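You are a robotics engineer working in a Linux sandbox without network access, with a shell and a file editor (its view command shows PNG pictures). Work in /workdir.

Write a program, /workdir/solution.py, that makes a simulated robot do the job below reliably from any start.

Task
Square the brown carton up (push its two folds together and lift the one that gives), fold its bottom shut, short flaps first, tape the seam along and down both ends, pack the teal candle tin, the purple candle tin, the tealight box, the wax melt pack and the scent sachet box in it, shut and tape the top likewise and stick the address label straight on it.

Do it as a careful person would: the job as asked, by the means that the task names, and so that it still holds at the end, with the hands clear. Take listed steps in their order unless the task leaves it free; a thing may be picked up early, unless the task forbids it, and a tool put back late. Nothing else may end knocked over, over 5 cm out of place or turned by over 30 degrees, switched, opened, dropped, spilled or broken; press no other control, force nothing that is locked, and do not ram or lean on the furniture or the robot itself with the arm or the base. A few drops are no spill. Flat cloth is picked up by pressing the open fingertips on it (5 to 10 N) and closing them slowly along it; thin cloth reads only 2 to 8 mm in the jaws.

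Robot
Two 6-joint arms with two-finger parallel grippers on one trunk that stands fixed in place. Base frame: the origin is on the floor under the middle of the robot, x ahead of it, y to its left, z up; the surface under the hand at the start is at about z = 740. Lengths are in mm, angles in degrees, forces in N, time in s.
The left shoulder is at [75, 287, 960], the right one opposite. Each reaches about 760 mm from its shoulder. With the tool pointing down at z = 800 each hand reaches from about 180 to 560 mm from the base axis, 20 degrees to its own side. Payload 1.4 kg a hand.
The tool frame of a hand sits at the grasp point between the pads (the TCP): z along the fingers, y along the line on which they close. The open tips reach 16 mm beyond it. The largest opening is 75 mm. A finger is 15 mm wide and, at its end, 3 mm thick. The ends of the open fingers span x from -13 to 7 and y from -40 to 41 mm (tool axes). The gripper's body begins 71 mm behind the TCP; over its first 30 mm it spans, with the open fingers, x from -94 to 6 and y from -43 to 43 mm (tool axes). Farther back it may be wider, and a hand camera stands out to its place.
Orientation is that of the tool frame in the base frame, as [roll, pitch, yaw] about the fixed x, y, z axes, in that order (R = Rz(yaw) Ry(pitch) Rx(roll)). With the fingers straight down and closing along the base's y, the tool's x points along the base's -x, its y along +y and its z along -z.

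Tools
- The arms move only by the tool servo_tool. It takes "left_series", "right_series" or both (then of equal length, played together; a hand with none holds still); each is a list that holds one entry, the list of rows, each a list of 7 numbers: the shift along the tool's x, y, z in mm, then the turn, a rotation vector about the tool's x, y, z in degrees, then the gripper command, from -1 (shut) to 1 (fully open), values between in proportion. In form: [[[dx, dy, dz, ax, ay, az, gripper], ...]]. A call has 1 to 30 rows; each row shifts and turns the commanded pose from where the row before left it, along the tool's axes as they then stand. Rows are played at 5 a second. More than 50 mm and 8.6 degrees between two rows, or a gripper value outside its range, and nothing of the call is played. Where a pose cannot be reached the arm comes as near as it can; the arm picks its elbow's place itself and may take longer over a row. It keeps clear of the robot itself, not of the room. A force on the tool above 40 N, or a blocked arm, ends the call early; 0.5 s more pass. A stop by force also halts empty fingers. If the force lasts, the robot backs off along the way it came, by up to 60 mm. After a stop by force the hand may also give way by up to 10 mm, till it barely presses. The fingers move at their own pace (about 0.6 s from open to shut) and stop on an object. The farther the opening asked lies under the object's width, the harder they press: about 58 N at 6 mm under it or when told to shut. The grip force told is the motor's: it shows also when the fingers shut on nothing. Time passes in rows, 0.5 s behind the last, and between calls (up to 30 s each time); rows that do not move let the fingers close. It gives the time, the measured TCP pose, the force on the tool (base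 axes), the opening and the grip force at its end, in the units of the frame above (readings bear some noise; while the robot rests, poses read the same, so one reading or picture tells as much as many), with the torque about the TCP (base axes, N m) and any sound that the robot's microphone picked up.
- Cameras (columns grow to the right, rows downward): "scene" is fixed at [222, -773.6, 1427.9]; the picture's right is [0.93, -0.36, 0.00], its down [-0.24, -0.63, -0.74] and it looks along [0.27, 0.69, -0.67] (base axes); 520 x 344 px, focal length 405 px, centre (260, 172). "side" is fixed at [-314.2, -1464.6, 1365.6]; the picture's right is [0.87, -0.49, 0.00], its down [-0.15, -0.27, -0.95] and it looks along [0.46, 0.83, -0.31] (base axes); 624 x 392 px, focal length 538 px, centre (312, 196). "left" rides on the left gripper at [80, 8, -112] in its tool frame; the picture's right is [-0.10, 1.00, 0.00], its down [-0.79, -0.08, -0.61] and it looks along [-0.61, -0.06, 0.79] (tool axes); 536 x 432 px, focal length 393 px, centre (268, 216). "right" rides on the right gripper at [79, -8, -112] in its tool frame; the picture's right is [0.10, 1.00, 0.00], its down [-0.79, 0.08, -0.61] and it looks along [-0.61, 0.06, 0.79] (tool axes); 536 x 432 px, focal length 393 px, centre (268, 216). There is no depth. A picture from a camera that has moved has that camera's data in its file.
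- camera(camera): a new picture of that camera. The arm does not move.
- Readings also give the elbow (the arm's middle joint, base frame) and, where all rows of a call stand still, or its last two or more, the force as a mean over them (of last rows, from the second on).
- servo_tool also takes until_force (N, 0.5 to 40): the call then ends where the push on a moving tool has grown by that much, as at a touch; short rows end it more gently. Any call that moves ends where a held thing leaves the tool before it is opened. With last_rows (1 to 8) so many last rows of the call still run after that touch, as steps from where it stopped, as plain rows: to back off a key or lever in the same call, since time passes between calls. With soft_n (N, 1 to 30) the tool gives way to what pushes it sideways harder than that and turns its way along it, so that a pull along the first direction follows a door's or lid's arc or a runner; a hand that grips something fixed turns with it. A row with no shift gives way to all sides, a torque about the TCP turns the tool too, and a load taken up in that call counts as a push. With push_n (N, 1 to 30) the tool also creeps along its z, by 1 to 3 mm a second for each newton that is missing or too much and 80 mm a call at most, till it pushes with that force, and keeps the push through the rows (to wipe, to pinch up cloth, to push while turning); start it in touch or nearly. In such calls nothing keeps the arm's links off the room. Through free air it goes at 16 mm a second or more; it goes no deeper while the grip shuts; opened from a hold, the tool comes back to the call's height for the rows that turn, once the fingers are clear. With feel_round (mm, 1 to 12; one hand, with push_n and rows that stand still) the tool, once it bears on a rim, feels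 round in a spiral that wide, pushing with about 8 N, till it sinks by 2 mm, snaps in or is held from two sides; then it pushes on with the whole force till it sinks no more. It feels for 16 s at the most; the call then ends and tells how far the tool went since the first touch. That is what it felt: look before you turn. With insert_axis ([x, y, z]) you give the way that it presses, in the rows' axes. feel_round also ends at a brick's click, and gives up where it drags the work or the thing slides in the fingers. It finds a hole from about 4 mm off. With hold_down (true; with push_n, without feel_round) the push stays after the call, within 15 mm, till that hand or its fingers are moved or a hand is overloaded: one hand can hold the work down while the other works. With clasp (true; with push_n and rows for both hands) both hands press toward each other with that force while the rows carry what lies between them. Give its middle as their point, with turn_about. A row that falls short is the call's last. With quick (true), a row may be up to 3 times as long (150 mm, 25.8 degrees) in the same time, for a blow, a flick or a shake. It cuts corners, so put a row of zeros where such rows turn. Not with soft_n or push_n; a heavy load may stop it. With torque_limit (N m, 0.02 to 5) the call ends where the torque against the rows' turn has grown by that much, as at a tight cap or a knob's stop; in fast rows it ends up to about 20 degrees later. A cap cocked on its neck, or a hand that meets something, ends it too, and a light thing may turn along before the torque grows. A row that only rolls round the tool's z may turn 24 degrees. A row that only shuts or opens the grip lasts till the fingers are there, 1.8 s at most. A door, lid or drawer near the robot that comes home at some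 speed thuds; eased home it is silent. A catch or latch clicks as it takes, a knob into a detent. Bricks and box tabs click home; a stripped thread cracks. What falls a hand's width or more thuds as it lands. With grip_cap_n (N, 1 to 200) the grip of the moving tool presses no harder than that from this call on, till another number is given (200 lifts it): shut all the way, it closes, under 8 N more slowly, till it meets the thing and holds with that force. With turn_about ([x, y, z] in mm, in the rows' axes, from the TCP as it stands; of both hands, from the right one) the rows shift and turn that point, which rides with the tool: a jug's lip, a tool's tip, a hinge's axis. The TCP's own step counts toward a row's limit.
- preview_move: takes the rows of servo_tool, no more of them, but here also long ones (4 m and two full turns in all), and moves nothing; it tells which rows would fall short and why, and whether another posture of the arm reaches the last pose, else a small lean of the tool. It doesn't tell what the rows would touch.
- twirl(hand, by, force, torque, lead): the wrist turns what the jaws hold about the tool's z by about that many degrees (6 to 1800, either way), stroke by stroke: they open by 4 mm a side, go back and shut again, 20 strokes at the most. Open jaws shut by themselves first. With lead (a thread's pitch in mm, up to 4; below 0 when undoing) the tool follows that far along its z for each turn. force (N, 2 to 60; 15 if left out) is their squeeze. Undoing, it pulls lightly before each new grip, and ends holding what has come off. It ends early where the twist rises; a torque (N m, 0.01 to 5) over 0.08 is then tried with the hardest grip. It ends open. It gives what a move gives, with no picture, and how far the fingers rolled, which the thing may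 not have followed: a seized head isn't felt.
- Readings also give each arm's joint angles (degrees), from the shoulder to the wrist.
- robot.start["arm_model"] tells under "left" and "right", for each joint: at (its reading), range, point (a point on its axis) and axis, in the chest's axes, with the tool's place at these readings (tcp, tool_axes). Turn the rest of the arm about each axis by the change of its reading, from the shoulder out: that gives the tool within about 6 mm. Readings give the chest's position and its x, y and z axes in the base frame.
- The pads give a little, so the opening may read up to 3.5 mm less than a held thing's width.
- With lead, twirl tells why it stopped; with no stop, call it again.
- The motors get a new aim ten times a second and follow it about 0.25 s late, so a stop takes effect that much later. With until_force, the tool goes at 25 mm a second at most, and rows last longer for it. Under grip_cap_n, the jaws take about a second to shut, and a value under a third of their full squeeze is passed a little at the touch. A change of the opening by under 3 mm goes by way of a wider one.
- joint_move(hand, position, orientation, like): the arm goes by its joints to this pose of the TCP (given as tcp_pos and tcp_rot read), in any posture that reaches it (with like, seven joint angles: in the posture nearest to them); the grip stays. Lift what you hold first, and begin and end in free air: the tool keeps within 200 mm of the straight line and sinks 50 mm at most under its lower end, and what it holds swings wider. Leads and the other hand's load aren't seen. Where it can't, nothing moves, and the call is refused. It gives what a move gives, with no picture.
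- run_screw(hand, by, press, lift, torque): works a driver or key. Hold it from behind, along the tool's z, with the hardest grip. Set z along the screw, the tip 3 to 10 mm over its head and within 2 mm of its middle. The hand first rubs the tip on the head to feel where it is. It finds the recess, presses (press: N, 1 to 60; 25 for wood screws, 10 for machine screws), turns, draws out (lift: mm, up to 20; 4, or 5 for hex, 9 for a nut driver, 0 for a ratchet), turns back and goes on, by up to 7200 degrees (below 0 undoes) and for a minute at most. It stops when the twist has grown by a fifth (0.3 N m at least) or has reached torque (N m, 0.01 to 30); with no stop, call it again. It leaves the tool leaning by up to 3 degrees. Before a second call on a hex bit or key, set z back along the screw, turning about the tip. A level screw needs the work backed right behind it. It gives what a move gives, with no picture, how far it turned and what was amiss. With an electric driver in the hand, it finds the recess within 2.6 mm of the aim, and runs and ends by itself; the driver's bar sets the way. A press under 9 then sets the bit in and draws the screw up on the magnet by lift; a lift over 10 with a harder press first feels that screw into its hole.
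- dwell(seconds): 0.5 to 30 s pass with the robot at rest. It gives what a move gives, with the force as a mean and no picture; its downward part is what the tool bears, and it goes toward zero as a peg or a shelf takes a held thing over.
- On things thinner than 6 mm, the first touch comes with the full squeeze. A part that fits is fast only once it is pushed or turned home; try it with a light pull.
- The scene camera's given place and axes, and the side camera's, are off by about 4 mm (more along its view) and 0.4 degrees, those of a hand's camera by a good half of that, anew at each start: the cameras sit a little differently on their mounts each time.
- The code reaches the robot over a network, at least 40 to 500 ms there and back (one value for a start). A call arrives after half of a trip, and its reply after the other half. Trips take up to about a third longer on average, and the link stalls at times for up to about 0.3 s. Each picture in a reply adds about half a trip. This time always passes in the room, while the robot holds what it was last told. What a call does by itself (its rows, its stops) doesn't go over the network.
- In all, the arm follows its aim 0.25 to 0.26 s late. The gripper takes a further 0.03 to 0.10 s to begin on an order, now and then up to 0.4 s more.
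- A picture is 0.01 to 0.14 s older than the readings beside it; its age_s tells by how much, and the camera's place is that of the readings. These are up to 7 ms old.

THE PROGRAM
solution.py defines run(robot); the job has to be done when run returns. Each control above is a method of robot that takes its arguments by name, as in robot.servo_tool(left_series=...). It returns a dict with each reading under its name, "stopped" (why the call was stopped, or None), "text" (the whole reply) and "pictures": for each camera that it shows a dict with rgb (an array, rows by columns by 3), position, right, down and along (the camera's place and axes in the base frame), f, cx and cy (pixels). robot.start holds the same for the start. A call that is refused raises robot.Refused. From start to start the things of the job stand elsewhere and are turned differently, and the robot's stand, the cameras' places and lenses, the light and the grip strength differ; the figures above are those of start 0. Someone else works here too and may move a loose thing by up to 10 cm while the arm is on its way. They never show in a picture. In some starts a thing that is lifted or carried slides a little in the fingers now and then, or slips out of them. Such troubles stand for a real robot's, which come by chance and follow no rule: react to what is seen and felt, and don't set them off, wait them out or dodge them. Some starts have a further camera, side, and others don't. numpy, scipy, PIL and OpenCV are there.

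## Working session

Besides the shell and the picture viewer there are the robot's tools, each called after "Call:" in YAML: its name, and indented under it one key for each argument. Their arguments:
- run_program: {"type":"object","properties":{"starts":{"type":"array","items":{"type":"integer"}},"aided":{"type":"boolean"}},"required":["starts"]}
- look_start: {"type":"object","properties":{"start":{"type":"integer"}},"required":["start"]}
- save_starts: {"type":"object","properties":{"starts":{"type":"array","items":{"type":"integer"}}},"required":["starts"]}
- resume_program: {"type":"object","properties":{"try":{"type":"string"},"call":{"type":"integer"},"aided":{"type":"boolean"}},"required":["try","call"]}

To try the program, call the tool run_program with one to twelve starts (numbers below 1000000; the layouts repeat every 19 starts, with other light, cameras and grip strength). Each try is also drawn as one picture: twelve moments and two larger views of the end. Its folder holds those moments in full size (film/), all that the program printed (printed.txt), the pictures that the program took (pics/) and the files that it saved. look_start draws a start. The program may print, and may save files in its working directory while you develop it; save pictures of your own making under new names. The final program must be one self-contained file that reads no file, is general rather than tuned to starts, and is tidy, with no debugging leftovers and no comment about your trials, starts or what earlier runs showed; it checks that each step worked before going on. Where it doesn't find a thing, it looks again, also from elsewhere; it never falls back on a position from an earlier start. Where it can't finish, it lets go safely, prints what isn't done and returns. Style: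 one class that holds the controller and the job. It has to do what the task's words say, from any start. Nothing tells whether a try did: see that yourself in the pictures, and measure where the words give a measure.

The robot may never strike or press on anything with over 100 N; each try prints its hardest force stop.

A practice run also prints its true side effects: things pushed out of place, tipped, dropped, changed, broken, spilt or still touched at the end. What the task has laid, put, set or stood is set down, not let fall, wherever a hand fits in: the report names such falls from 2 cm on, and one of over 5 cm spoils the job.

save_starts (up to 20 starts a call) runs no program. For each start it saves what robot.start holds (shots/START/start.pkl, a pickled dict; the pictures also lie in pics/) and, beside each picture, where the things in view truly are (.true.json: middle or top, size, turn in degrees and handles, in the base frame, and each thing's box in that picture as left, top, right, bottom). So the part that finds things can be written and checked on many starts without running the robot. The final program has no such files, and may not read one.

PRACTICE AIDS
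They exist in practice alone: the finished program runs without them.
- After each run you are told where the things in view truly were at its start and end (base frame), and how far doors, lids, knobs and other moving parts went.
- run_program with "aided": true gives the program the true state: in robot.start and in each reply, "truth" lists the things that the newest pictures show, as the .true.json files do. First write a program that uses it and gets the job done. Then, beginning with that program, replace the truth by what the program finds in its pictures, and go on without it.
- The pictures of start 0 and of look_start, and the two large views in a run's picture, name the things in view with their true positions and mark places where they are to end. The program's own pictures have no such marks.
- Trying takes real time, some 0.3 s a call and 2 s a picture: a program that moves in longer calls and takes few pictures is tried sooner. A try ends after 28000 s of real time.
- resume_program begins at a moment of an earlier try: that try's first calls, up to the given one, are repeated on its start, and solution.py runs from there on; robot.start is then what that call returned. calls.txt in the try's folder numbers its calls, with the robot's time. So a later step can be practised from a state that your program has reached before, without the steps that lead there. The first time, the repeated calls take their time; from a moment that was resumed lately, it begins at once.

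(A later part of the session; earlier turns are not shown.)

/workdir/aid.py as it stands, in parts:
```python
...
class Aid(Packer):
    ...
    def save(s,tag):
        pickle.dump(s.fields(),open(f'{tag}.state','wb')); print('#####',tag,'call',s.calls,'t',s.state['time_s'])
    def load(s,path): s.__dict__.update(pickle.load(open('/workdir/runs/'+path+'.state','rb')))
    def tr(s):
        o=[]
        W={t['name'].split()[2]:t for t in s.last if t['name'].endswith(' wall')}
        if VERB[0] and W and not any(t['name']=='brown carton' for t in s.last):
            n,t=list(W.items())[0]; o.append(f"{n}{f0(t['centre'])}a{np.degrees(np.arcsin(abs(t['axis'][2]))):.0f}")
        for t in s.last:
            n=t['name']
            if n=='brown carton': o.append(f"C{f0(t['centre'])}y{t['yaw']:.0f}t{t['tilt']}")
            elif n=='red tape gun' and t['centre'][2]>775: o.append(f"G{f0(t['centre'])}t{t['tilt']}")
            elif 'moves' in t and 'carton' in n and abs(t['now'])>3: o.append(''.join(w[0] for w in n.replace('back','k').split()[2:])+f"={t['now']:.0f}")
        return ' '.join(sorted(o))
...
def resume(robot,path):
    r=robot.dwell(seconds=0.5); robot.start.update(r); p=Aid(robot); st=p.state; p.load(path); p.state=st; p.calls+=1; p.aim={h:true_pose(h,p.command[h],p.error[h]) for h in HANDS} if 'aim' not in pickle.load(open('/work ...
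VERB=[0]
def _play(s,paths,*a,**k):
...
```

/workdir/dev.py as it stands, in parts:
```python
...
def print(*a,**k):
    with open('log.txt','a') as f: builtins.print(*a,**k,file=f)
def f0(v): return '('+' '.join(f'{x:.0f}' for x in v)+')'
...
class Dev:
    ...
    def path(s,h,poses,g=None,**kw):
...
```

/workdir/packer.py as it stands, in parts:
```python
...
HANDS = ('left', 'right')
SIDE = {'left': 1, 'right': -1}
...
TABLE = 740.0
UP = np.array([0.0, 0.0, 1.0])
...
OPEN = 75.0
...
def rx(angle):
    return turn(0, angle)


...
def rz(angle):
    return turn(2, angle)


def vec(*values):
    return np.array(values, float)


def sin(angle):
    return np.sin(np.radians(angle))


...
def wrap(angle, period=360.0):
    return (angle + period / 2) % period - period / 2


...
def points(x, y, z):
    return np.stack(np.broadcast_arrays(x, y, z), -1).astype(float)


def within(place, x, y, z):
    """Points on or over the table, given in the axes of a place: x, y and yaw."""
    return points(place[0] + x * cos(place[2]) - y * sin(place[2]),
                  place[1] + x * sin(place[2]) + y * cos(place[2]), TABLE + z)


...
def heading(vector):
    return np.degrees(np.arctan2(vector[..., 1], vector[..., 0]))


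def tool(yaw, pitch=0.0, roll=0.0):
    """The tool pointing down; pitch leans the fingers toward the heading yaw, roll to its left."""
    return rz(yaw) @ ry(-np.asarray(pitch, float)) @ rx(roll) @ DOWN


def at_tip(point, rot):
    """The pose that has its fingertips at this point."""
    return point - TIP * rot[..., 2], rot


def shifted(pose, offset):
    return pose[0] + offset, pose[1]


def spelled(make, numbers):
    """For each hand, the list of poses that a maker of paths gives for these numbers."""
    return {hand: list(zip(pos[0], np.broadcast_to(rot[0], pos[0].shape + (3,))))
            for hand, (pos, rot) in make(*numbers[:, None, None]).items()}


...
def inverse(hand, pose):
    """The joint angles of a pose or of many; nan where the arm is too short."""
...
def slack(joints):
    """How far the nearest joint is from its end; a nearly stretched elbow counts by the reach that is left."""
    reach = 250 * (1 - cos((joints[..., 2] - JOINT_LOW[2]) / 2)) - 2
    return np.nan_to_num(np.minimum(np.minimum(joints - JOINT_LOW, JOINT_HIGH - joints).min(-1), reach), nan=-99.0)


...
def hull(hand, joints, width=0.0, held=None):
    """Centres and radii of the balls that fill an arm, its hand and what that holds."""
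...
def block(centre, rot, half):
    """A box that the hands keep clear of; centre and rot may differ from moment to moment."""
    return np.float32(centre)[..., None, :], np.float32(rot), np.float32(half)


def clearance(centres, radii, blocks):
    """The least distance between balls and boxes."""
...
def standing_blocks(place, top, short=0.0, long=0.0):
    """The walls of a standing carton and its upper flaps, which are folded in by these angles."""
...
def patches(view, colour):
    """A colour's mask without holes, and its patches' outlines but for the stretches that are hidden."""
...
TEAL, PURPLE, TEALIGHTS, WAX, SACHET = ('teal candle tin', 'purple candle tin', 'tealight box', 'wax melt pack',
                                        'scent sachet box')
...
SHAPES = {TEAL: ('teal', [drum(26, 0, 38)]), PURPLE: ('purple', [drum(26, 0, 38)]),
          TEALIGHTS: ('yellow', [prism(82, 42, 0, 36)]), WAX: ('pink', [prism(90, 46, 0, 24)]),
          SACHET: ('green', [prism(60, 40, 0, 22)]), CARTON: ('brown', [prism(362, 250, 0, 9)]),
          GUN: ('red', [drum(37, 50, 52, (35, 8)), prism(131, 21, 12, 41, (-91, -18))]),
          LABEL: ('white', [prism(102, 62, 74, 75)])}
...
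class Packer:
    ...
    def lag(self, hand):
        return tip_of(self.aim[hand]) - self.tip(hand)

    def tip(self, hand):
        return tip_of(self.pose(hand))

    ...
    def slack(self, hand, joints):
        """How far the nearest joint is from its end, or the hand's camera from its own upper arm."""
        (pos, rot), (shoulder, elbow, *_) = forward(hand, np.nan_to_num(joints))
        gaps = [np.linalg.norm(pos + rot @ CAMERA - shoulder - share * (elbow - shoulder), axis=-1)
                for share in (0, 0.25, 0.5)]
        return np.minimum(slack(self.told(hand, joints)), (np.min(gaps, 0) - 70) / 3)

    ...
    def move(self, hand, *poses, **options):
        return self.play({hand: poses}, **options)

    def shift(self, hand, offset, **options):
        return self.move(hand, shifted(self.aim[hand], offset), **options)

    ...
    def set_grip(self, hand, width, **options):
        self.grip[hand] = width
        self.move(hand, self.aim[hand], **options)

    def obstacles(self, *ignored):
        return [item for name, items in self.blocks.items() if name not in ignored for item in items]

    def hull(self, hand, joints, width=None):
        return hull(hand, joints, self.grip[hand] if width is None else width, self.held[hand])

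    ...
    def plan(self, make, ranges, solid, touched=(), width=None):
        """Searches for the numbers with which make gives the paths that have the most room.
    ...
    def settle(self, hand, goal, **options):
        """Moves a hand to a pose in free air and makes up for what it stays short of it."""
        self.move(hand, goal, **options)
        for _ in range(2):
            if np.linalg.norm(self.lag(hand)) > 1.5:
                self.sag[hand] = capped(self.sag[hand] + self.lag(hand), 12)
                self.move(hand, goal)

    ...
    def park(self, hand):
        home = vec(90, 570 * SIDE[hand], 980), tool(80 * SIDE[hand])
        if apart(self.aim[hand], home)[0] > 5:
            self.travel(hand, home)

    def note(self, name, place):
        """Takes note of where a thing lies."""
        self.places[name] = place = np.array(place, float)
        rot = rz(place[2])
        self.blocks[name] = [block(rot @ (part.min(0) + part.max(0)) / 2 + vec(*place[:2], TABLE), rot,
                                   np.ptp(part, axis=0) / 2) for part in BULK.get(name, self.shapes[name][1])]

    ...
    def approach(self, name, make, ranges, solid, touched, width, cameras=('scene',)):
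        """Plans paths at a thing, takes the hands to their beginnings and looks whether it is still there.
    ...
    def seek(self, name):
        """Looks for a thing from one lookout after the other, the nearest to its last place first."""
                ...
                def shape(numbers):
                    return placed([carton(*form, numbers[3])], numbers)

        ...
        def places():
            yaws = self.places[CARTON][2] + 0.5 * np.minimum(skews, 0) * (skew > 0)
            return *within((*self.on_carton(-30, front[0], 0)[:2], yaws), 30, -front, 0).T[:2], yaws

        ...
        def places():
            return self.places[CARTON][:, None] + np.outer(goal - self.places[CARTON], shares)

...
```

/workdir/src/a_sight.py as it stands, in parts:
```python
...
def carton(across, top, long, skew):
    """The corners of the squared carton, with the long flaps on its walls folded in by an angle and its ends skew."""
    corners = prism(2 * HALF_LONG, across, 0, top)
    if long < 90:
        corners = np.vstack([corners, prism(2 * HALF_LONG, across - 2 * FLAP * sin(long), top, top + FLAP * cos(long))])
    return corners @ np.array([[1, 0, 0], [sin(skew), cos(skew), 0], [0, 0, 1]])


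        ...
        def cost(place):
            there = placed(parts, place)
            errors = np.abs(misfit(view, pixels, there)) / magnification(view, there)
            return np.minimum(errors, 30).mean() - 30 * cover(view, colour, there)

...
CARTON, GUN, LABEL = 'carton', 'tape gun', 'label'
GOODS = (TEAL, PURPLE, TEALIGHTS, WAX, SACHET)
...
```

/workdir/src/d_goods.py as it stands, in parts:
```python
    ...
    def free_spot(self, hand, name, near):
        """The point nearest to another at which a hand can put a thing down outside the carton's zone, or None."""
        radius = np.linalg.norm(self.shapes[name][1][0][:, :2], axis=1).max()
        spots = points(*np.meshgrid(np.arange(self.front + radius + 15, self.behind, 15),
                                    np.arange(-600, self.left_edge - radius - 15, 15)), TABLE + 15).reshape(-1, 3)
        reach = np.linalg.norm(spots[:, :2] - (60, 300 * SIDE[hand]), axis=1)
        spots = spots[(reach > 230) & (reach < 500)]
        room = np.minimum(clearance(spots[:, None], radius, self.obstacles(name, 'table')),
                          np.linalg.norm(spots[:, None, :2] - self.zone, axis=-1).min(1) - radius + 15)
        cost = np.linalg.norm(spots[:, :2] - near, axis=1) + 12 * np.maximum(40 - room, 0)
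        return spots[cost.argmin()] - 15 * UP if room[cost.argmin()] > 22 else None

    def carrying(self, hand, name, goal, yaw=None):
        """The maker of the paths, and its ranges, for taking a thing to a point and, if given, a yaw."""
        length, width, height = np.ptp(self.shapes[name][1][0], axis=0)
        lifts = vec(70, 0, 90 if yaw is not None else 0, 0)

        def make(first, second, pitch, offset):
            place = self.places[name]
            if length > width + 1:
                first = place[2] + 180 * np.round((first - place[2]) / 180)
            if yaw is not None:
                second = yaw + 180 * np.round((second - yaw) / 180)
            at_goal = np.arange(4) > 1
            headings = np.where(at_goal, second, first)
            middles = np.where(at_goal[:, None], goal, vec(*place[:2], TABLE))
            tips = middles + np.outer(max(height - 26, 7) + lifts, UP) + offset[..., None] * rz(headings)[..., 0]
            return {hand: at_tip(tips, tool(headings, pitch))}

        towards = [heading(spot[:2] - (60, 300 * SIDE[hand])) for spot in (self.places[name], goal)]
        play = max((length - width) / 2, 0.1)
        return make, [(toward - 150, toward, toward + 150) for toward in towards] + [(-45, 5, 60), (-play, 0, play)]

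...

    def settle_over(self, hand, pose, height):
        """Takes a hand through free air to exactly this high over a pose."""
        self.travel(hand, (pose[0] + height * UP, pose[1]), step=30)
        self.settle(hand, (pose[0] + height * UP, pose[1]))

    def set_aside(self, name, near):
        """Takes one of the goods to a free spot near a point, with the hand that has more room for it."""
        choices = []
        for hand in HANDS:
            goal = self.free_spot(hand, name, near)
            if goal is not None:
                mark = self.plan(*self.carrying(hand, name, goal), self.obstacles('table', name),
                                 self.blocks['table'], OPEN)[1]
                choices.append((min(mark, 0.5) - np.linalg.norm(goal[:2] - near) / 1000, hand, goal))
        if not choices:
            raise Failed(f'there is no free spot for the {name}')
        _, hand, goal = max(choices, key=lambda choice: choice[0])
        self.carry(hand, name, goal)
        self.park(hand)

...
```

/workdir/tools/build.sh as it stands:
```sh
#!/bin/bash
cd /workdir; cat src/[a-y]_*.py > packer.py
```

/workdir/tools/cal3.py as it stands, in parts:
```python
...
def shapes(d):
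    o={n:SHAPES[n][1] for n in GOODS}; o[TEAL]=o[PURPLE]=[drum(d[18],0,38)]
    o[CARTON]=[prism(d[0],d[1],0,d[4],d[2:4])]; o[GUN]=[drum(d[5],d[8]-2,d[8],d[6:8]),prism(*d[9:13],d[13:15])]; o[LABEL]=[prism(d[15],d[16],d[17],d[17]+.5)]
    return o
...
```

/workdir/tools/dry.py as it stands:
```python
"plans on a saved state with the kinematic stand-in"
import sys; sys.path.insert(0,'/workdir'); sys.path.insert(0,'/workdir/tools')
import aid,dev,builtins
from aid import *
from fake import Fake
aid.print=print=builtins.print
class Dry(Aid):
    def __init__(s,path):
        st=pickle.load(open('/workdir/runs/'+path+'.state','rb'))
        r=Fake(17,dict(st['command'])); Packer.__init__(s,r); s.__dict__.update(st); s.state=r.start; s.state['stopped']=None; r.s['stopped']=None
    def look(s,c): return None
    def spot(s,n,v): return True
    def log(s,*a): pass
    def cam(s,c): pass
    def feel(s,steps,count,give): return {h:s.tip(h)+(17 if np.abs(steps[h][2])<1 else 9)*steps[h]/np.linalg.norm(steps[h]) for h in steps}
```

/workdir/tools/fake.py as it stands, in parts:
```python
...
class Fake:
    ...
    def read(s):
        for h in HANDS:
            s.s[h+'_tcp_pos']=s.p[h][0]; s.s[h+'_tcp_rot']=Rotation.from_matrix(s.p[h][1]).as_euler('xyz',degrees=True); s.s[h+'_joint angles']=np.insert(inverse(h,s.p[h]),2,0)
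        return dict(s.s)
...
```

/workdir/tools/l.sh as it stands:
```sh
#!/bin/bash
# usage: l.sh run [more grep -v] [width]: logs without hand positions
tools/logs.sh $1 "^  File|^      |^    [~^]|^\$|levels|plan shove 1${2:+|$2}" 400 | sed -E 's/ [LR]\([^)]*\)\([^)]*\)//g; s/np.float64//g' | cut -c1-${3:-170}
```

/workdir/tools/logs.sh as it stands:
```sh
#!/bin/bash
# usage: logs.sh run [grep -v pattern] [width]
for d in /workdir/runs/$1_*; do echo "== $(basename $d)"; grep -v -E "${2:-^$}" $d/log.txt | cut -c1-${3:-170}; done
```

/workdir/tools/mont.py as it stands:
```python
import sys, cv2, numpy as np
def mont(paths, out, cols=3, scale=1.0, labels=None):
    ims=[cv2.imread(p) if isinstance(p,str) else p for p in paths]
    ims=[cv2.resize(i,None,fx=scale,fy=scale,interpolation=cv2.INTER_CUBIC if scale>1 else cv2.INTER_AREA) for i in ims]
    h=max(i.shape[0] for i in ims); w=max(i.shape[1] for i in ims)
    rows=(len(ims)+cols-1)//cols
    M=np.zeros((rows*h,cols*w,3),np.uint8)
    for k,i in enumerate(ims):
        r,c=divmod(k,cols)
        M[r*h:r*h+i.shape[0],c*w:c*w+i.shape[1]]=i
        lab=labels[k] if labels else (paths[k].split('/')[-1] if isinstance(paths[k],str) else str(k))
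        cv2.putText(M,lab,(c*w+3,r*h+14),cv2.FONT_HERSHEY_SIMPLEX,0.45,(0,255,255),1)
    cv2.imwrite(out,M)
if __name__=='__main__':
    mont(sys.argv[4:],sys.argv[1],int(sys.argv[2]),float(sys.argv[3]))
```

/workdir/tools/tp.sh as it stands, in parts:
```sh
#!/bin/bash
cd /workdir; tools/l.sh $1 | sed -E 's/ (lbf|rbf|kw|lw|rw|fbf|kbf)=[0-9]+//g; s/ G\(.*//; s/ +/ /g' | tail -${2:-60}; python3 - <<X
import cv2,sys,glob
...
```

```bash
cd /workdir && python3 tools/mont.py view/a.png 3 0.9 runs/071_start17/s336_scene.jpg runs/071_start17/s353_scene.jpg runs/071_start17/s355_left.jpg; cat runs/071_start17/calls.txt | tail -3 | cut -c1-200
```

```text
355 719.2 s camera
356 725.1 s servo_tool
357 725.5 s camera
```

View /workdir/view/a.png

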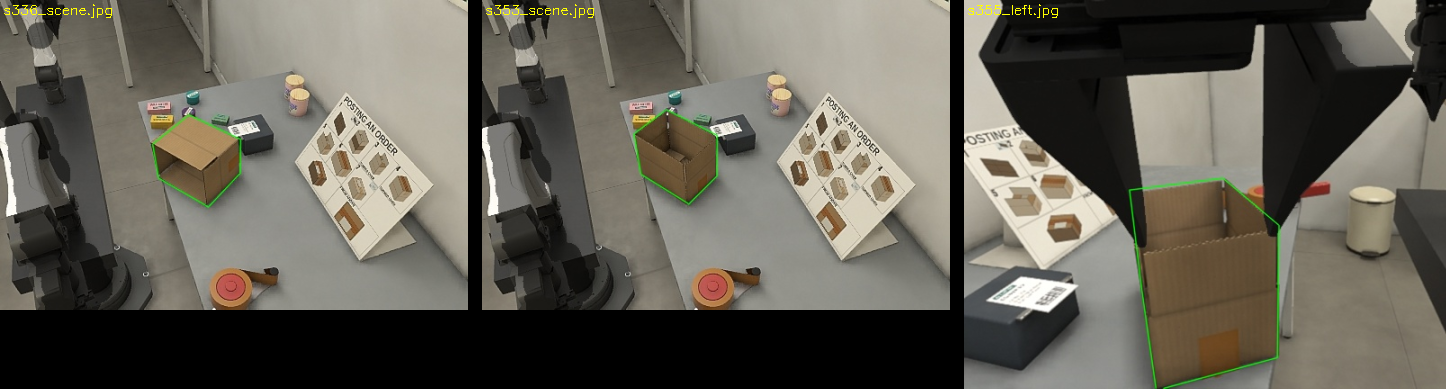

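```bash
cd /workdir && cat > tools/slots.py <<'E'
import sys; sys.path.insert(0,'/workdir')
from packer import *
np.set_printoptions(precision=1,suppress=True,linewidth=170)
place=vec(440,-125,-57)
walls=standing_blocks(place,104)
FLOOR=8
def blk(name,u,v,z):
    s=np.ptp(SHAPES[name][1][0],axis=0)
    if 'tin' in name: return [block(within(place,u,v,z+s[2]/2),rz(place[2]+a),(26,11,s[2]/2)) for a in (0,45,90,135)]
    return [block(within(place,u,v,z+s[2]/2),rz(place[2]),s/2)]
def ev(name,u,v,z,side,pitch,gu,packed,tipz=None):
    s=np.ptp(SHAPES[name][1][0],axis=0)
    tips=within(place,gu,v,z+(tipz or max(s[2]-26,7))+np.arange(0,200,8))
    rot=tool(place[2]+side,pitch)
    pos,rot=at_tip(tips,rot); q=inverse('right',(pos,np.broadcast_to(rot,pos.shape+(3,))))
    c,r=hull('right',q,s[1]+8)
    return [clearance(c,r,walls[:4]).min(),clearance(c,r,walls[4:]).min(),clearance(c,r,packed).min() if packed else 99,slack(q).min()]
if __name__=='__main__':
  packed=[]
  for name,u,v,z,side,offs in ((TEAL,-60,24,FLOOR,0,(-8,0,8)),(PURPLE,-1,24,FLOOR-2,0,(-12,-8,0)),(TEALIGHTS,-56,-35,FLOOR,0,(10,20,28)),(WAX,38,-33,FLOOR,180,(-25,-15,-5)),(SACHET,-1,24,FLOOR+36,0,(-15,-8,0))):
    for o in offs:
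        R=[(min(e[0],e[2]+2),p,np.round(e,1)) for p in range(-42,20,2) for e in [ev(name,u,v,z,side,p,u+o,packed)]]
        b=max(R,key=lambda t:t[0]); print(name,o,b[1],b[2])
    packed+=blk(name,u,v,z)
E
python3 tools/slots.py
```

```text
teal candle tin -8 -4 [  2.4 -15.   99.    0.9]
teal candle tin 0 10 [ 2.8 -6.  99.   0.1]
teal candle tin 8 14 [ 2.5 -5.7 99.  -0. ]
purple candle tin -12 -8 [  0.6 -23.3  26.8  -2.8]
purple candle tin -8 -42 [ nan  nan  nan -99.]
purple candle tin 0 -42 [ nan  nan  nan -99.]
tealight box 10 6 [  2.5 -10.3   1.1  10.3]
tealight box 20 10 [  3.2 -10.3   6.6  10.4]
tealight box 28 14 [  2.2 -10.3   4.6  10.6]
wax melt pack -25 10 [ -0.6 -10.3  -4.    7.7]
wax melt pack -15 16 [  2.8 -10.3   0.1   4.4]
wax melt pack -5 12 [  1.7 -10.3   3.    5.7]
scent sachet box -15 -42 [ nan  nan  nan -99.]
scent sachet box -8 -42 [ nan  nan  nan -99.]
scent sachet box 0 -42 [ nan  nan  nan -99.]
```

```bash
cd /workdir && sed -i 's/vec(440,-125,-57)/vec(400,-135,-57)/; s/walls\[:4\]/walls[0::2]/; s/walls\[4:\]/walls[1::2]/; s/R=\[(min(e\[0\],e\[2\]+2)/R=[(np.nan_to_num(min(e[0],e[1]+3,e[2]+2),nan=-99)/' tools/slots.py && python3 tools/slots.py; python3 - <<'E'
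import sys; sys.path.insert(0,'/workdir')
from packer import *
for z in (760,800,850,900,950,970):
  print(z,[max([d for d in range(300,600,5) if slack(inverse('right',(vec(60+d,-300,z),tool(-81,-15,r))))>3] or [0]) for r in (0,10,20)])
E
```

```text
teal candle tin -8 8 [-4.3 -6.9 99.   6.8]
teal candle tin 0 10 [-4.3 -6.4 99.   6.7]
teal candle tin 8 14 [-4.3 -6.2 99.   6.4]
purple candle tin -12 16 [-4.3 -7.  21.9  8.3]
purple candle tin -8 16 [-4.3 -7.2 24.6  8.4]
purple candle tin 0 16 [-4.3 -6.5 30.7  8.7]
tealight box 10 -4 [-10.3 -10.3   4.4  13.5]
tealight box 20 0 [-10.3 -10.3   1.8  13.5]
tealight box 28 0 [-10.3 -10.3   1.2  13.4]
wax melt pack -25 -14 [-10.3 -10.3  -6.   16.6]
wax melt pack -15 0 [-10.3 -12.8  -3.8  14.3]
wax melt pack -5 8 [-10.3 -10.3   1.1  11.4]
scent sachet box -15 -6 [ 6.1  1.7  6.7 -1.8]
scent sachet box -8 -4 [ 7.   1.7  6.8 -1.8]
scent sachet box 0 -4 [ 7.   1.7  6.8 -2.2]
760 [495, 535, 580]
800 [495, 535, 575]
850 [485, 525, 570]
900 [460, 510, 555]
950 [415, 490, 535]
970 [390, 475, 525]
```

```bash
cd /workdir && cat > tools/slots.py <<'E'
import sys; sys.path.insert(0,'/workdir')
from packer import *
from scipy.optimize import differential_evolution as de
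np.set_printoptions(precision=1,suppress=True,linewidth=170)
place=vec(410,-135,-57)
W=standing_blocks(place,104)
FLOOR=8
def blk(name,u,v,z):
    s=np.ptp(SHAPES[name][1][0],axis=0)
    if 'tin' in name: return [block(within(place,u,v,z+s[2]/2),rz(place[2]+a),(25.5,7,s[2]/2)) for a in (0,30,60,90,120,150)]
    return [block(within(place,u,v,z+s[2]/2),rz(place[2]),s/2)]
L=np.arange(0,200,10.)
def ev(name,u,v,z,side,roll,pitch,off,packed):
    s=np.ptp(SHAPES[name][1][0],axis=0)
    sh=np.interp(L,(55,195),(1,0)); rolls=sh*roll+(1-sh)*12; vs=sh*v+(1-sh)*20
    F=rz(place[2])@rx(rolls)
    tips=within(place,u,vs,z+L+s[1]/2*abs(sin(roll)))+F@vec(off,0,max(s[2]-24,8))
    pos,rot=at_tip(tips,F@tool(side,pitch)); q=inverse('right',(pos,rot))
    c,r=hull('right',q,s[1]+8)
    return np.nan_to_num([clearance(c,r,W[:4]).min(),clearance(c,r,W[4:]).min(),clearance(c[:,:6],r[:6],packed).min() if packed else 99,clearance(c,r,packed).min() if packed else 99,slack(q).min()],nan=-99)
packed=[]
for name,u,v,z,side,offs in ((TEAL,-62,28,FLOOR,0,(-6,6)),(PURPLE,-2,28,FLOOR-2,0,(-6,6)),(TEALIGHTS,-54,-35,FLOOR,0,(-25,25)),(WAX,44,-33,FLOOR,180,(-25,25)),(SACHET,-2,20,FLOOR+36,0,(-10,10))):
  for sd in (0,180):
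    def f(x):
        e=ev(name,u,v,z,sd,*x,packed); return -min(e[0],e[1]+2,e[2],e[3]+6,e[4]*2+4,12)+0.05*abs(x[0])+0.02*abs(x[1])+.05*abs(x[2])
    r=de(f,[(-20,20),(-35,30),offs],popsize=8,maxiter=25,seed=1,polish=False)
    print(name,sd,r.x,ev(name,u,v,z,sd,*r.x,packed))
  packed+=blk(name,u,v,z)
E
python3 tools/slots.py
```

```text
teal candle tin 0 [ 8.3 -1.3 -0.5] [ 3.5  3.1 99.  99.  25. ]
teal candle tin 180 [ 7.8 30.   1.5] [-1.4 -3.  99.  99.  20. ]
purple candle tin 0 [11.6 -7.9 -6. ] [ 5.3  3.5 32.7 32.7 22.4]
purple candle tin 180 [10.3 -5.9  6. ] [ 4.3  2.4 31.4 19.5 26.5]
tealight box 0 [-6.9 16.7  9.6] [ 2.  -0.4  1.6  1.6 24. ]
tealight box 180 [-5.3 29.2 -5.3] [-1.6 -3.1  1.   1.  20.2]
wax melt pack 0 [-6.5 29.8 16.2] [-1.4 -2.4 26.5 18.7 31.8]
wax melt pack 180 [-6.3  7.4 -0. ] [ 1.2 -1.6 19.   8.2 16.2]
scent sachet box 0 [ 2.9 -6.4 -8.2] [ 9.8  9.5  9.8  9.8 15.9]
scent sachet box 180 [ 3.  -5.5 10. ] [ 8.9  9.6  9.8  9.8 19.5]
```

```bash
cd /workdir && python3 - <<'E'
s=open('tools/slots.py').read()
s=s.replace("W=standing_blocks(place,104)","""W=[block(within(place,sx*(105.3+100),0,88),rz(place[2]),(100,300,88)) for sx in (-1,1)]+[block(within(place,0,sx*(75.2+100),90),rz(place[2]),(300,100,90)) for sx in (-1,1)]""").replace("W[:4]","W[:2]").replace("W[4:]","W[2:]").replace("min(e[0],e[1]+2,e[2],e[3]+6,e[4]*2+4,12)","min(e[0],e[1]+3,e[2]+2,e[3]+6,e[4]*2+4,12)-0.2*min(e[0],12)")
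open('tools/slots.py','w').write(s)
E
python3 tools/slots.py
```

```text
teal candle tin 0 [ 15.4 -26.6  -4.8] [ 0.6 -2.2 99.  99.  21.7]
teal candle tin 180 [ 7.7 30.   1.5] [-0.9 -3.1 99.  99.  20. ]
purple candle tin 0 [11.3 -7.9 -6. ] [ 5.9  3.  32.8 32.8 22.4]
purple candle tin 180 [10.2 -5.9  6. ] [ 4.8  2.3 31.4 19.5 26.5]
tealight box 0 [ -7.6 -28.5 -17.4] [ 0.9 -2.  -1.  -3.5 22. ]
tealight box 180 [-4.6 30.  -6.5] [-0.9 -3.7  1.   1.  19.9]
wax melt pack 0 [ -4.7   6.1 -24.8] [-0.4 -3.4  3.8  3.8 25.9]
wax melt pack 180 [ -6.3 -21.1  -0.6] [ 6.1 -3.   6.5 -5.1 29.8]
scent sachet box 0 [ 4.5 -7.1 -9.9] [11.  11.9  9.7  9.7 15.8]
scent sachet box 180 [ 4.9 -5.5 10. ] [ 9.4 12.6  9.8  9.8 19.5]
```

```bash
cd /workdir && python3 - <<'E'
s=open('tools/slots.py').read()
i=s.index('for name,u,v,z,side,offs'); j=s.index('    def f(x)')
s=s[:i]+"""for name,u,v,z,side,offs in ((TEAL,-35,28,FLOOR,0,(-3,8)),(PURPLE,23,28,FLOOR-2,180,(-5,5)),(TEALIGHTS,-48,-36,FLOOR,0,(-24,24)),(WAX,46,-35,FLOOR,180,(-25,25)),(SACHET,-6,20,FLOOR+36,0,(-10,10))):
  for sd in (side,):
"""+s[j:]
s=s.replace("-0.2*min(e[0],12)","-0.5*min(e[0],12)")
open('tools/slots.py','w').write(s)
E
python3 tools/slots.py
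```

```text
teal candle tin 0 [ 20.  -14.1   8. ] [ 3.3 11.6 99.  99.  21.1]
purple candle tin 180 [ 15.  -14.3  -2.1] [10.   7.4 19.9  8.9 28. ]
tealight box 0 [ -8.2 -27.5 -20.5] [ 0.7 -2.1  1.7 -5.2 21.9]
wax melt pack 180 [ -7.6 -23.8   4.9] [ 6.4 -3.9 -2.3 -4.8 29.8]
scent sachet box 0 [ 5.3 -8.2 -8.5] [12.1 13.  10.  10.  15.7]
```

```bash
cd /workdir && python3 - <<'E'
s=open('src/d_goods.py').read()
i=s.index('    def carrying('); j=s.index('    def settle_over(')
s=s[:i]+'''    def size(self, name):
        return np.ptp(self.shapes[name][1][0], axis=0)

    def gripping(self, name, base, rot, pitch, offset):
        """The pose of a hand that holds one of the goods, which stands on this point and is turned like this."""
        tips = base + np.asarray(offset)[..., None] * rot[..., 0] + max(self.size(name)[2] - 24, 8) * rot[..., 2]
        return at_tip(tips, rot @ tool(0, pitch))

    def outline(self, name, *grip):
        """Balls at the corners of a held thing, in tool axes."""
        pos, rot = self.gripping(name, 0, np.eye(3), *grip)
        corners = self.shapes[name][1][0]
        corners = corners[::1 if len(corners) == 8 else 3]
        return np.column_stack([(corners - pos) @ rot, np.full(len(corners), 3)])

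    def carrying(self, hand, name, goal=(), grip=None):
        """The maker of the paths, and its ranges, for taking one of the goods and putting it down at a goal.

        The goal has x, y and, if that matters, a yaw. The grip, if given, is a pitch and an offset.
        """
        length, width, _ = self.size(name)

        def make(pitch, offset, *yaws):
            poses = []
            for place, yaw in zip((self.places[name], goal), yaws):
                if length > width + 1 and len(place) > 2:
                    yaw = yaw - wrap(yaw - place[2], 180)
                pos, rot = self.gripping(name, points(*place[:2], TABLE + vec(70, 0)), rz(yaw), pitch, offset)
                poses.append((pos, np.broadcast_to(rot, pos.shape + (3,))))
            return {hand: tuple(np.concatenate(parts, 1) for parts in zip(*poses))}

        play = max((length - width) / 2, 0.1)
        ranges = [(value - 0.1, value, value + 0.1) for value in grip] if grip else [(-45, 5, 60), (-play, 0, play)]
        towards = [heading(vec(*place[:2]) - (60, 300 * SIDE[hand])) for place in (self.places[name], goal) if len(place)]
        return make, ranges + [(toward - 150, toward, toward + 150) for toward in towards]

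    def ease(self, hand, name, *purpose):
        """The mark for carrying one of the goods."""
        return self.plan(*self.carrying(hand, name, *purpose), self.obstacles('table', name),
                         self.blocks['table'], min(self.size(name)[1] + 24, OPEN))[1]

    def take(self, hand, name, *purpose):
        """Takes one of the goods and lifts it. Returns the path that was planned for carrying it."""
        width = self.size(name)[1]
        make, ranges = self.carrying(hand, name, *purpose)
        numbers = self.approach(name, make, ranges, lambda: self.obstacles('table', name),
                                lambda: self.blocks['table'], min(width + 24, OPEN), [hand])
        path = spelled(make, numbers)[hand]
        self.settle(hand, shifted(path[1], 50 * UP))
        if self.move(hand, path[1], step=20, until_force=15):
            raise Slipped
        self.set_grip(hand, 0, rest=4, grip_cap_n=30)
        self.log('took', name, self.width(hand))
        if abs(self.width(hand) - width) > 7:
            raise Slipped
        self.held[hand] = self.outline(name, *numbers[:2])
        del self.blocks[name]
        self.move(hand, path[0], step=25)
        return path

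    def put(self, hand, name, pose):
        """Lowers one of the goods till it stands, and opens the fingers a little."""
        self.move(hand, shifted(pose, -2 * UP), step=20, until_force=10)
        self.log('put', name, self.lag(hand))
        self.held[hand] = None
        self.set_grip(hand, self.size(name)[1] + 9)

    def retrace(self, hand, name):
        """Finds again a thing that a hand has let go or lost."""
        self.held[hand] = None
        self.set_grip(hand, min(self.size(name)[1] + 14, OPEN))
        if self.tip(hand)[2] < TABLE + 60:
            self.shift(hand, 70 * UP, step=25)
        self.note(name, self.places[name])
        if not self.spot(name, [self.look(hand)]):
            self.seek(name)

    def carry(self, hand, name, goal):
        """Takes one of the goods to a goal on the table."""
        try:
            _, grasp, _, down = self.take(hand, name, goal)
            self.settle_over(hand, down, 50)
            self.put(hand, name, down)
            self.places[name] = vec(*goal[:2], self.places[name][2] + heading(down[1][:, 1]) - heading(grasp[1][:, 1]))
        except Slipped:
            self.places[name] = vec(*self.tip(hand)[:2], self.places[name][2])
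        self.retrace(hand, name)

'''+s[j:]
s=s.replace("return spots[cost.argmin()] - 15 * UP if","return spots[cost.argmin(), :2] if")
s=s.replace('''                mark = self.plan(*self.carrying(hand, name, goal), self.obstacles('table', name),
                                 self.blocks['table'], OPEN)[1]
                choices.append((min(mark, 0.5) - np.linalg.norm(goal[:2] - near) / 1000, hand, goal))''','''                choices.append((min(self.ease(hand, name, goal), 0.5) - np.linalg.norm(goal - near) / 1000, hand, goal))''')
s+='''
    def stage(self, name, grip):
        """Puts one of the goods where the right hand can take it in the grip that packs."""
        def make(x, y, yaw):
            return {'right': self.gripping(name, points(x, y, TABLE + vec(70, 0)), rz(yaw), *grip)}

        nearest = max(self.front + 45, 250)
        self.held['right'] = self.outline(name, *grip)
        goal, _ = self.plan(make, [(nearest, nearest + 10, 470), (-40, 50, 170), (-70, 140, 175)],
                            self.obstacles('table', name), self.blocks['table'], OPEN)
        self.held['right'] = None
        hand = max(HANDS, key=lambda hand: self.ease(hand, name, goal))
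        self.carry(hand, name, goal)
        if hand == 'left':
            self.park(hand)

    def stowing(self, name):
        """The right hand's way down into the carton with one of the goods.

        The hand fits in only near the middle of the carton's length. It leans so that the fingers keep off the wall.
        """
        along, across, height, roll = SLOTS[name]
        lifts = vec(200 - height, 150 - height, 95, 50, 25, 0)
        shares = np.interp(lifts, (50, lifts[0]), (0, 1))
        rots = rz(self.places[CARTON][2]) @ rx(roll + shares * (12 - roll)) @ rz(180 * (along > 0))
        bases = within(self.places[CARTON], along, across + shares * (18 - across),
                       height + lifts + self.size(name)[1] / 2 * sin(abs(roll)))
        return list(zip(*self.gripping(name, bases, rots, *packing_grip(name))))

    def pack(self, name):
        """Sets one of the goods down in its slot in the carton."""
        grip = packing_grip(name)
        for _ in range(3):
            if self.ease('right', name, (), grip) > 0.5:
                break
            self.stage(name, grip)
        self.take('right', name, (), grip)
        self.settle_over('right', self.stowing(name)[0], 10)
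        self.spot(CARTON, [self.look('right')])
        path = self.stowing(name)
        self.settle('right', path[0])
        self.move('right', *path[1:4], step=20)
        self.log('in', self.lag('right'))
        self.put('right', name, path[-1])
        self.move('right', *path[::-1], step=20)
        self.log('out')
        self.look('right')
'''
open('src/d_goods.py','w').write(s)
s=open('src/a_sight.py').read()
s+='''# The goods' slots: along and across the carton, over the table, and how far the hand leans there
SLOTS = {TEAL: (-32, 32, 8, 16), PURPLE: (25, 32, 8, 16), TEALIGHTS: (-46, -33, 8, -6), WAX: (47, -32, 8, -6),
         SACHET: (-13, 28, 45, 6)}


def packing_grip(name):
    """The pitch and the offset of the grip with which the hand gets one of the goods into its slot."""
    return -15, abs(SLOTS[name][0]) - 25
'''
open('src/a_sight.py','w').write(s)
s=open('aid.py').read()
s=s.replace("""            elif n=='red tape gun' and""","""            elif GOODSLOG[0] and n in('candle tin',TEALIGHTS,WAX,SACHET) and CARTON in s.places and np.linalg.norm(t['centre'][:2]-s.places[CARTON][:2])<130:
                C=s.T.get('brown carton inside'); pl=vec(*C['top'][:2],C['yaw']) if C else s.places[CARTON]
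                o.append(n[0]+f0((vec(*t['centre'])-within(pl,0,0,0))@rz(pl[2]))+f"y{wrap(t['yaw']-pl[2],180):.0f}t{t.get('tilt')}")
            elif n=='red tape gun' and""").replace("VERB=[0]","VERB=[0]; GOODSLOG=[0]")
open('aid.py','w').write(s)
E
tools/build.sh; cat > solution.py <<'E'
import sys; sys.path.insert(0,'/workdir')
from aid import *
@main
def run(robot):
    p=resume(robot,'071_start17/upright'); GOODSLOG[0]=1
    for n in GOODS:
        p.pack(n); p.save(n.split()[0])
E
cat > tools/t.py <<'E'
import sys; sys.path.insert(0,'/workdir/tools')
from dry import *
p=Dry('071_start17/upright')
p.width=lambda h: p.grip[h] if p.grip[h] else p.size(n)[1]
for n in GOODS: p.pack(n)
E
python3 tools/t.py
```

```text
356 plan carrying -5.35 [-15.   7. 200.] 0.0s
    why right slack -99@0 q[  54.   nan   nan   nan   98. -147.]; gap nan@0
356 plan stage 1.00 [398.  60. 147.] 0.0s
356 plan carrying -4.85 [60. -0. 50. 43.] 0.0s
    why right slack -99@0 q[50. nan nan nan 90.  0.]; gap nan@0
356 plan carrying -4.87 [-15.   0. 197.] 0.0s
    why right slack -99@0 q[  51.   nan   nan   nan   98. -146.]; gap nan@0
356 plan stage 1.00 [396.  67. 148.] 0.0s
356 plan carrying -4.83 [-15.  21.  68.] 0.0s
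    why right slack -99@0 q[ 65.  nan  nan  nan 105. -94.]; gap nan@0
356 plan stage 1.00 [399.  55. 146.] 0.0s
356 plan carrying -4.84 [-17.  -0.  68.  45.] 0.0s
    why right slack -99@0 q[ 63.  nan  nan  nan 107. -96.]; gap nan@0
356 plan carrying -5.23 [-15.  22.  77.] 0.0s
    why right slack -99@0 q[ 68.  nan  nan  nan 105. -99.]; gap nan@0
356 plan stage 1.00 [398.  51. 143.] 0.0s
356 plan carrying -5.22 [-23.   1.  77.  46.] 0.0s
    why right slack -99@0 q[ 68.  nan  nan  nan 113. -99.]; gap nan@0
356 plan carrying -5.41 [-15. -12.  56.] 0.0s
    why right slack -99@0 q[  43.   nan   nan   nan  105. -103.]; gap nan@0
356 plan stage 1.00 [400.  72. 154.] 0.0s
356 plan carrying -5.35 [-25.   0.  57.  49.] 0.0s
    why right slack -99@0 q[  47.   nan   nan   nan  114. -101.]; gap nan@0
```

Call:
resume_program:
  try: "071_start17"
  call: 356
  aided: true

```text
start 17: the program ran to its end; ended at 918 s after 87 calls; force stops 0; side effects: none; picture: runs/072_start17/film.png
truly, at the start (base frame, mm): brown carton middle [523.0, -275.0, 742.0], turned -90.0 degrees; candle tin middle [574.0, -93.0, 759.0], turned 18.0 degrees; brown carton inside top [478.0, -275.0, 818.0], turned -90.0 degrees; candle tin middle [519.0, 170.0, 759.0], turned 50.0 degrees; tealight box middle [378.0, 59.0, 758.0], turned 87.0 degrees; wax melt pack middle [459.0, -36.0, 752.0], turned -107.0 degrees; scent sachet box middle [629.0, 112.0, 751.0], turned 145.0 degrees; address label middle [666.0, -40.0, 815.0], turned -90.0 degrees; brown carton left bottom flap middle [438.0, -245.0, 748.0], turned to 0.0 degrees (shut 90.0, open 0.0); brown carton front bottom flap middle [434.0, -275.0, 742.0], turned to 0.0 degrees (shut 90.0, open 0.0);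 brown carton left wall middle [523.0, -245.0, 748.0], turned to 2.0 degrees (shut 90.0, open 0.0); brown carton back bottom flap middle [434.0, -425.0, 751.0], turned to 0.0 degrees (shut 90.0, open 0.0); brown carton left top flap middle [608.0, -245.0, 748.0], turned to 0.0 degrees (shut 90.0, open 0.0); brown carton right bottom flap middle [438.0, -455.0, 744.0], turned to -0.0 degrees (shut 90.0, open 0.0); brown carton back wall middle [523.0, -425.0, 751.0], turned to 178.0 degrees (shut 90.0, open 0.0); brown carton front top flap middle [612.0, -275.0, 742.0], turned to 0.0 degrees (shut 90.0, open 0.0)
truly, at the end (base frame, mm): brown carton middle [525.0, -89.0, 792.0], turned -59.0 degrees; candle tin middle [463.0, -84.0, 766.0], turned 98.0 degrees; tealight box middle [413.0, 164.0, 758.0], turned 160.0 degrees; wax melt pack middle [422.0, 262.0, 752.0], turned -14.0 degrees; scent sachet box middle [629.0, 112.0, 751.0], turned 145.0 degrees; address label middle [666.0, -40.0, 815.0], turned -90.0 degrees; red tape gun middle [399.0, -616.0, 769.0], turned 31.0 degrees
truly, parts that move: brown carton left bottom flap turns from 90 (shut) to 0 (open) degrees: 0 at the start, 0 to 94.4 on the way, 90 at the end; brown carton front bottom flap turns from 90 (shut) to 0 (open) degrees: 0 at the start, 0 to 90.4 on the way, 90.3 at the end; brown carton left wall turns from 90 (shut) to 0 (open) degrees: 2 at the start, 2 to 87.4 on the way, 87.4 at the end; brown carton back bottom flap turns from 90 (shut) to 0 (open) degrees: 0 at the start, 0 to 90.3 on the way, 90.2 at the end; brown carton left top flap turns from 90 (shut) to 0 (open) degrees: 0 at the start, 0 to 0 on the way, -0 at the end; brown carton right bottom flap turns from 90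 (shut) to 0 (open) degrees: -0 at the start, -0 to 91 on the way, 90.2 at the end; brown carton back wall turns from 90 (shut) to 0 (open) degrees: 178 at the start, 92.6 to 178 on the way, 92.6 at the end; brown carton front top flap turns from 90 (shut) to 0 (open) degrees: 0 at the start, -13.3 to 1 on the way, -1.2 at the end
EXC
```

```bash
cd /workdir && tools/l.sh 072 'why|plan carry' 220 | sed -E 's/ (lbf|rbf|kw|lw|rw|fbf|kbf)=[0-9]+//g'; ls runs/072_start17/pics/*right.png
```

```text
== 072_start17
357 plan stage 1.00 [398.  60. 147.] 0.0s
359 spot teal candle tin (550 286 9) moved (4 0 15) 0.90 0.83 err (31 116 0)
362 took teal candle tin 52.4 C(525 -89 792)y-59t90
368 put teal candle tin [ 1.3 -0.2 -3.2] C(525 -89 792)y-59t90
372 spot teal candle tin (397 57 -54) moved (-1 -3 6) 0.90 0.82 err (-122 -113 0)
376 spot teal candle tin (403 63 -61) moved (6 6 -7) 1.00 1.00 err (-116 -107 0)
379 took teal candle tin 50.9 C(525 -89 792)y-59t90
384 spot carton (455 -114 -58) moved (-2 10 -1) 1.00 0.36 err (-6 17 1)
388 in [-0.4  0.5 -0.7] C(525 -89 792)y-59t90 c(-36 24 90)y-19t17
389 put teal candle tin [-0.2  1.4 -0.7] C(525 -89 792)y-59t90 c(-36 24 38)y-19t16
391 out C(525 -89 792)y-59t90 c(-36 26 26)y-23t0
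##### teal call 392 t 805.8
392 plan stage 1.00 [400.  74. 155.] 0.0s
395 spot purple candle tin (505 180 21) moved (-2 1 9) 0.83 0.70 err (-14 10 0)
398 took purple candle tin 52.7 C(525 -89 792)y-59t90 c(-36 26 26)y-23t0
  STOP 403 stopped in row 3 (left hand): the force on the tool changed by as much as was asked; the commanded pose now lies on the row's line, as far along as the tool got
403 put purple candle tin [0. 0. 0.] C(525 -89 792)y-59t90 c(-36 26 26)y-23t0
407 spot purple candle tin (401 71 -15) moved (1 -4 5) 0.81 0.78 err (-10 4 0)
411 spot purple candle tin FAILED
415 spot purple candle tin FAILED
419 spot purple candle tin FAILED
423 spot purple candle tin FAILED
427 spot purple candle tin FAILED
431 spot purple candle tin FAILED
435 spot purple candle tin FAILED
439 spot purple candle tin FAILED
443 spot purple candle tin FAILED
Traceback (most recent call last):
packer.Failed: the purple candle tin is not to be found
runs/072_start17/pics/431_right.png
runs/072_start17/pics/439_right.png
runs/072_start17/pics/447_right.png
runs/072_start17/pics/467_right.png
runs/072_start17/pics/470_right.png
runs/072_start17/pics/482_right.png
runs/072_start17/pics/490_right.png
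runs/072_start17/pics/494_right.png
runs/072_start17/pics/498_right.png
```

```bash
cd /workdir; d=runs/072_start17; python3 tools/mont.py view/a.png 3 0.85 $d/v384_right.jpg $d/v407_left.jpg $d/v411_right.jpg $d/v415_*t.jpg $d/v415_scene.jpg $d/v443_scene.jpg; ls $d
```

```text
calls.txt
film
film.png
log.txt
pics
printed.txt
solution.py
teal.state
v359_left.jpg
v372_left.jpg
v376_right.jpg
v384_right.jpg
v395_left.jpg
v407_left.jpg
v411_right.jpg
v413_right.jpg
v415_scene.jpg
v417_left.jpg
v419_scene.jpg
v421_left.jpg
v423_scene.jpg
v425_right.jpg
v427_scene.jpg
v429_left.jpg
v431_scene.jpg
v433_right.jpg
v435_scene.jpg
v437_right.jpg
v439_scene.jpg
v441_right.jpg
v443_scene.jpg[ WARN:0@0.012] global loadsave.cpp:275 findDecoder imread_('runs/072_start17/v415_*t.jpg'): can't open/read file: check file path/integrity
Traceback (most recent call last):
  File "/workdir/tools/mont.py", line 15, in <module>
    mont(sys.argv[4:],sys.argv[1],int(sys.argv[2]),float(sys.argv[3]))
    ~~~~^^^^^^^^^^^^^^^^^^^^^^^^^^^^^^^^^^^^^^^^^^^^^^^^^^^^^^^^^^^^^^
  File "/workdir/tools/mont.py", line 4, in mont
    ims=[cv2.resize(i,None,fx=scale,fy=scale,interpolation=cv2.INTER_CUBIC if scale>1 else cv2.INTER_AREA) for i in ims]
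         ~~~~~~~~~~^^^^^^^^^^^^^^^^^^^^^^^^^^^^^^^^^^^^^^^^^^^^^^^^^^^^^^^^^^^^^^^^^^^^^^^^^^^^^^^^^^^^^^^
cv2.error: OpenCV(4.12.0) /io/opencv/modules/imgproc/src/resize.cpp:4208: error: (-215:Assertion failed) !ssize.empty() in function 'resize'
```

View /workdir/view/a.png

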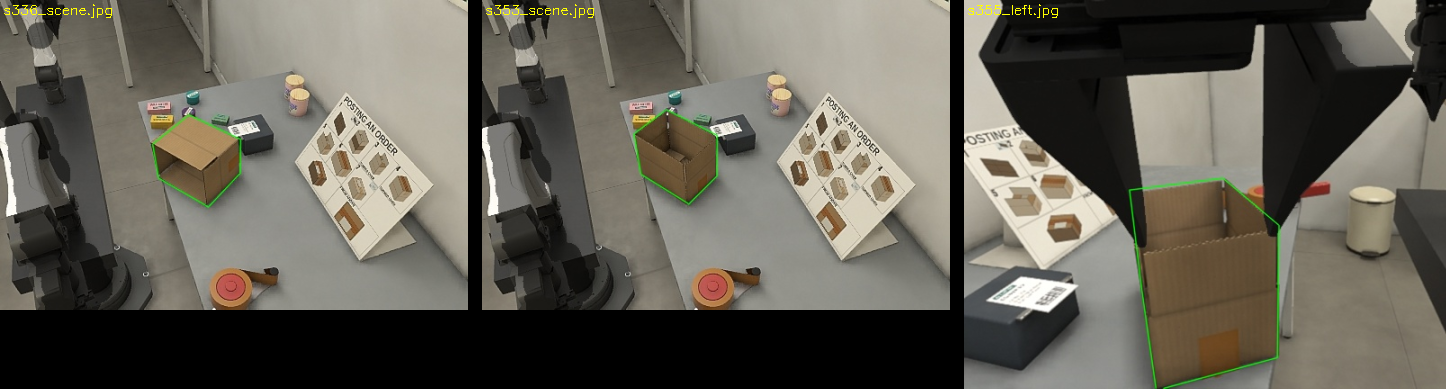

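```bash
cd /workdir && d=runs/072_start17; python3 tools/mont.py view/a.png 3 0.85 $d/v384_right.jpg $d/v407_left.jpg $d/v411_right.jpg $d/v413_right.jpg $d/v433_right.jpg $d/v443_scene.jpg
```

```text
(no output)
```

View /workdir/view/a.png

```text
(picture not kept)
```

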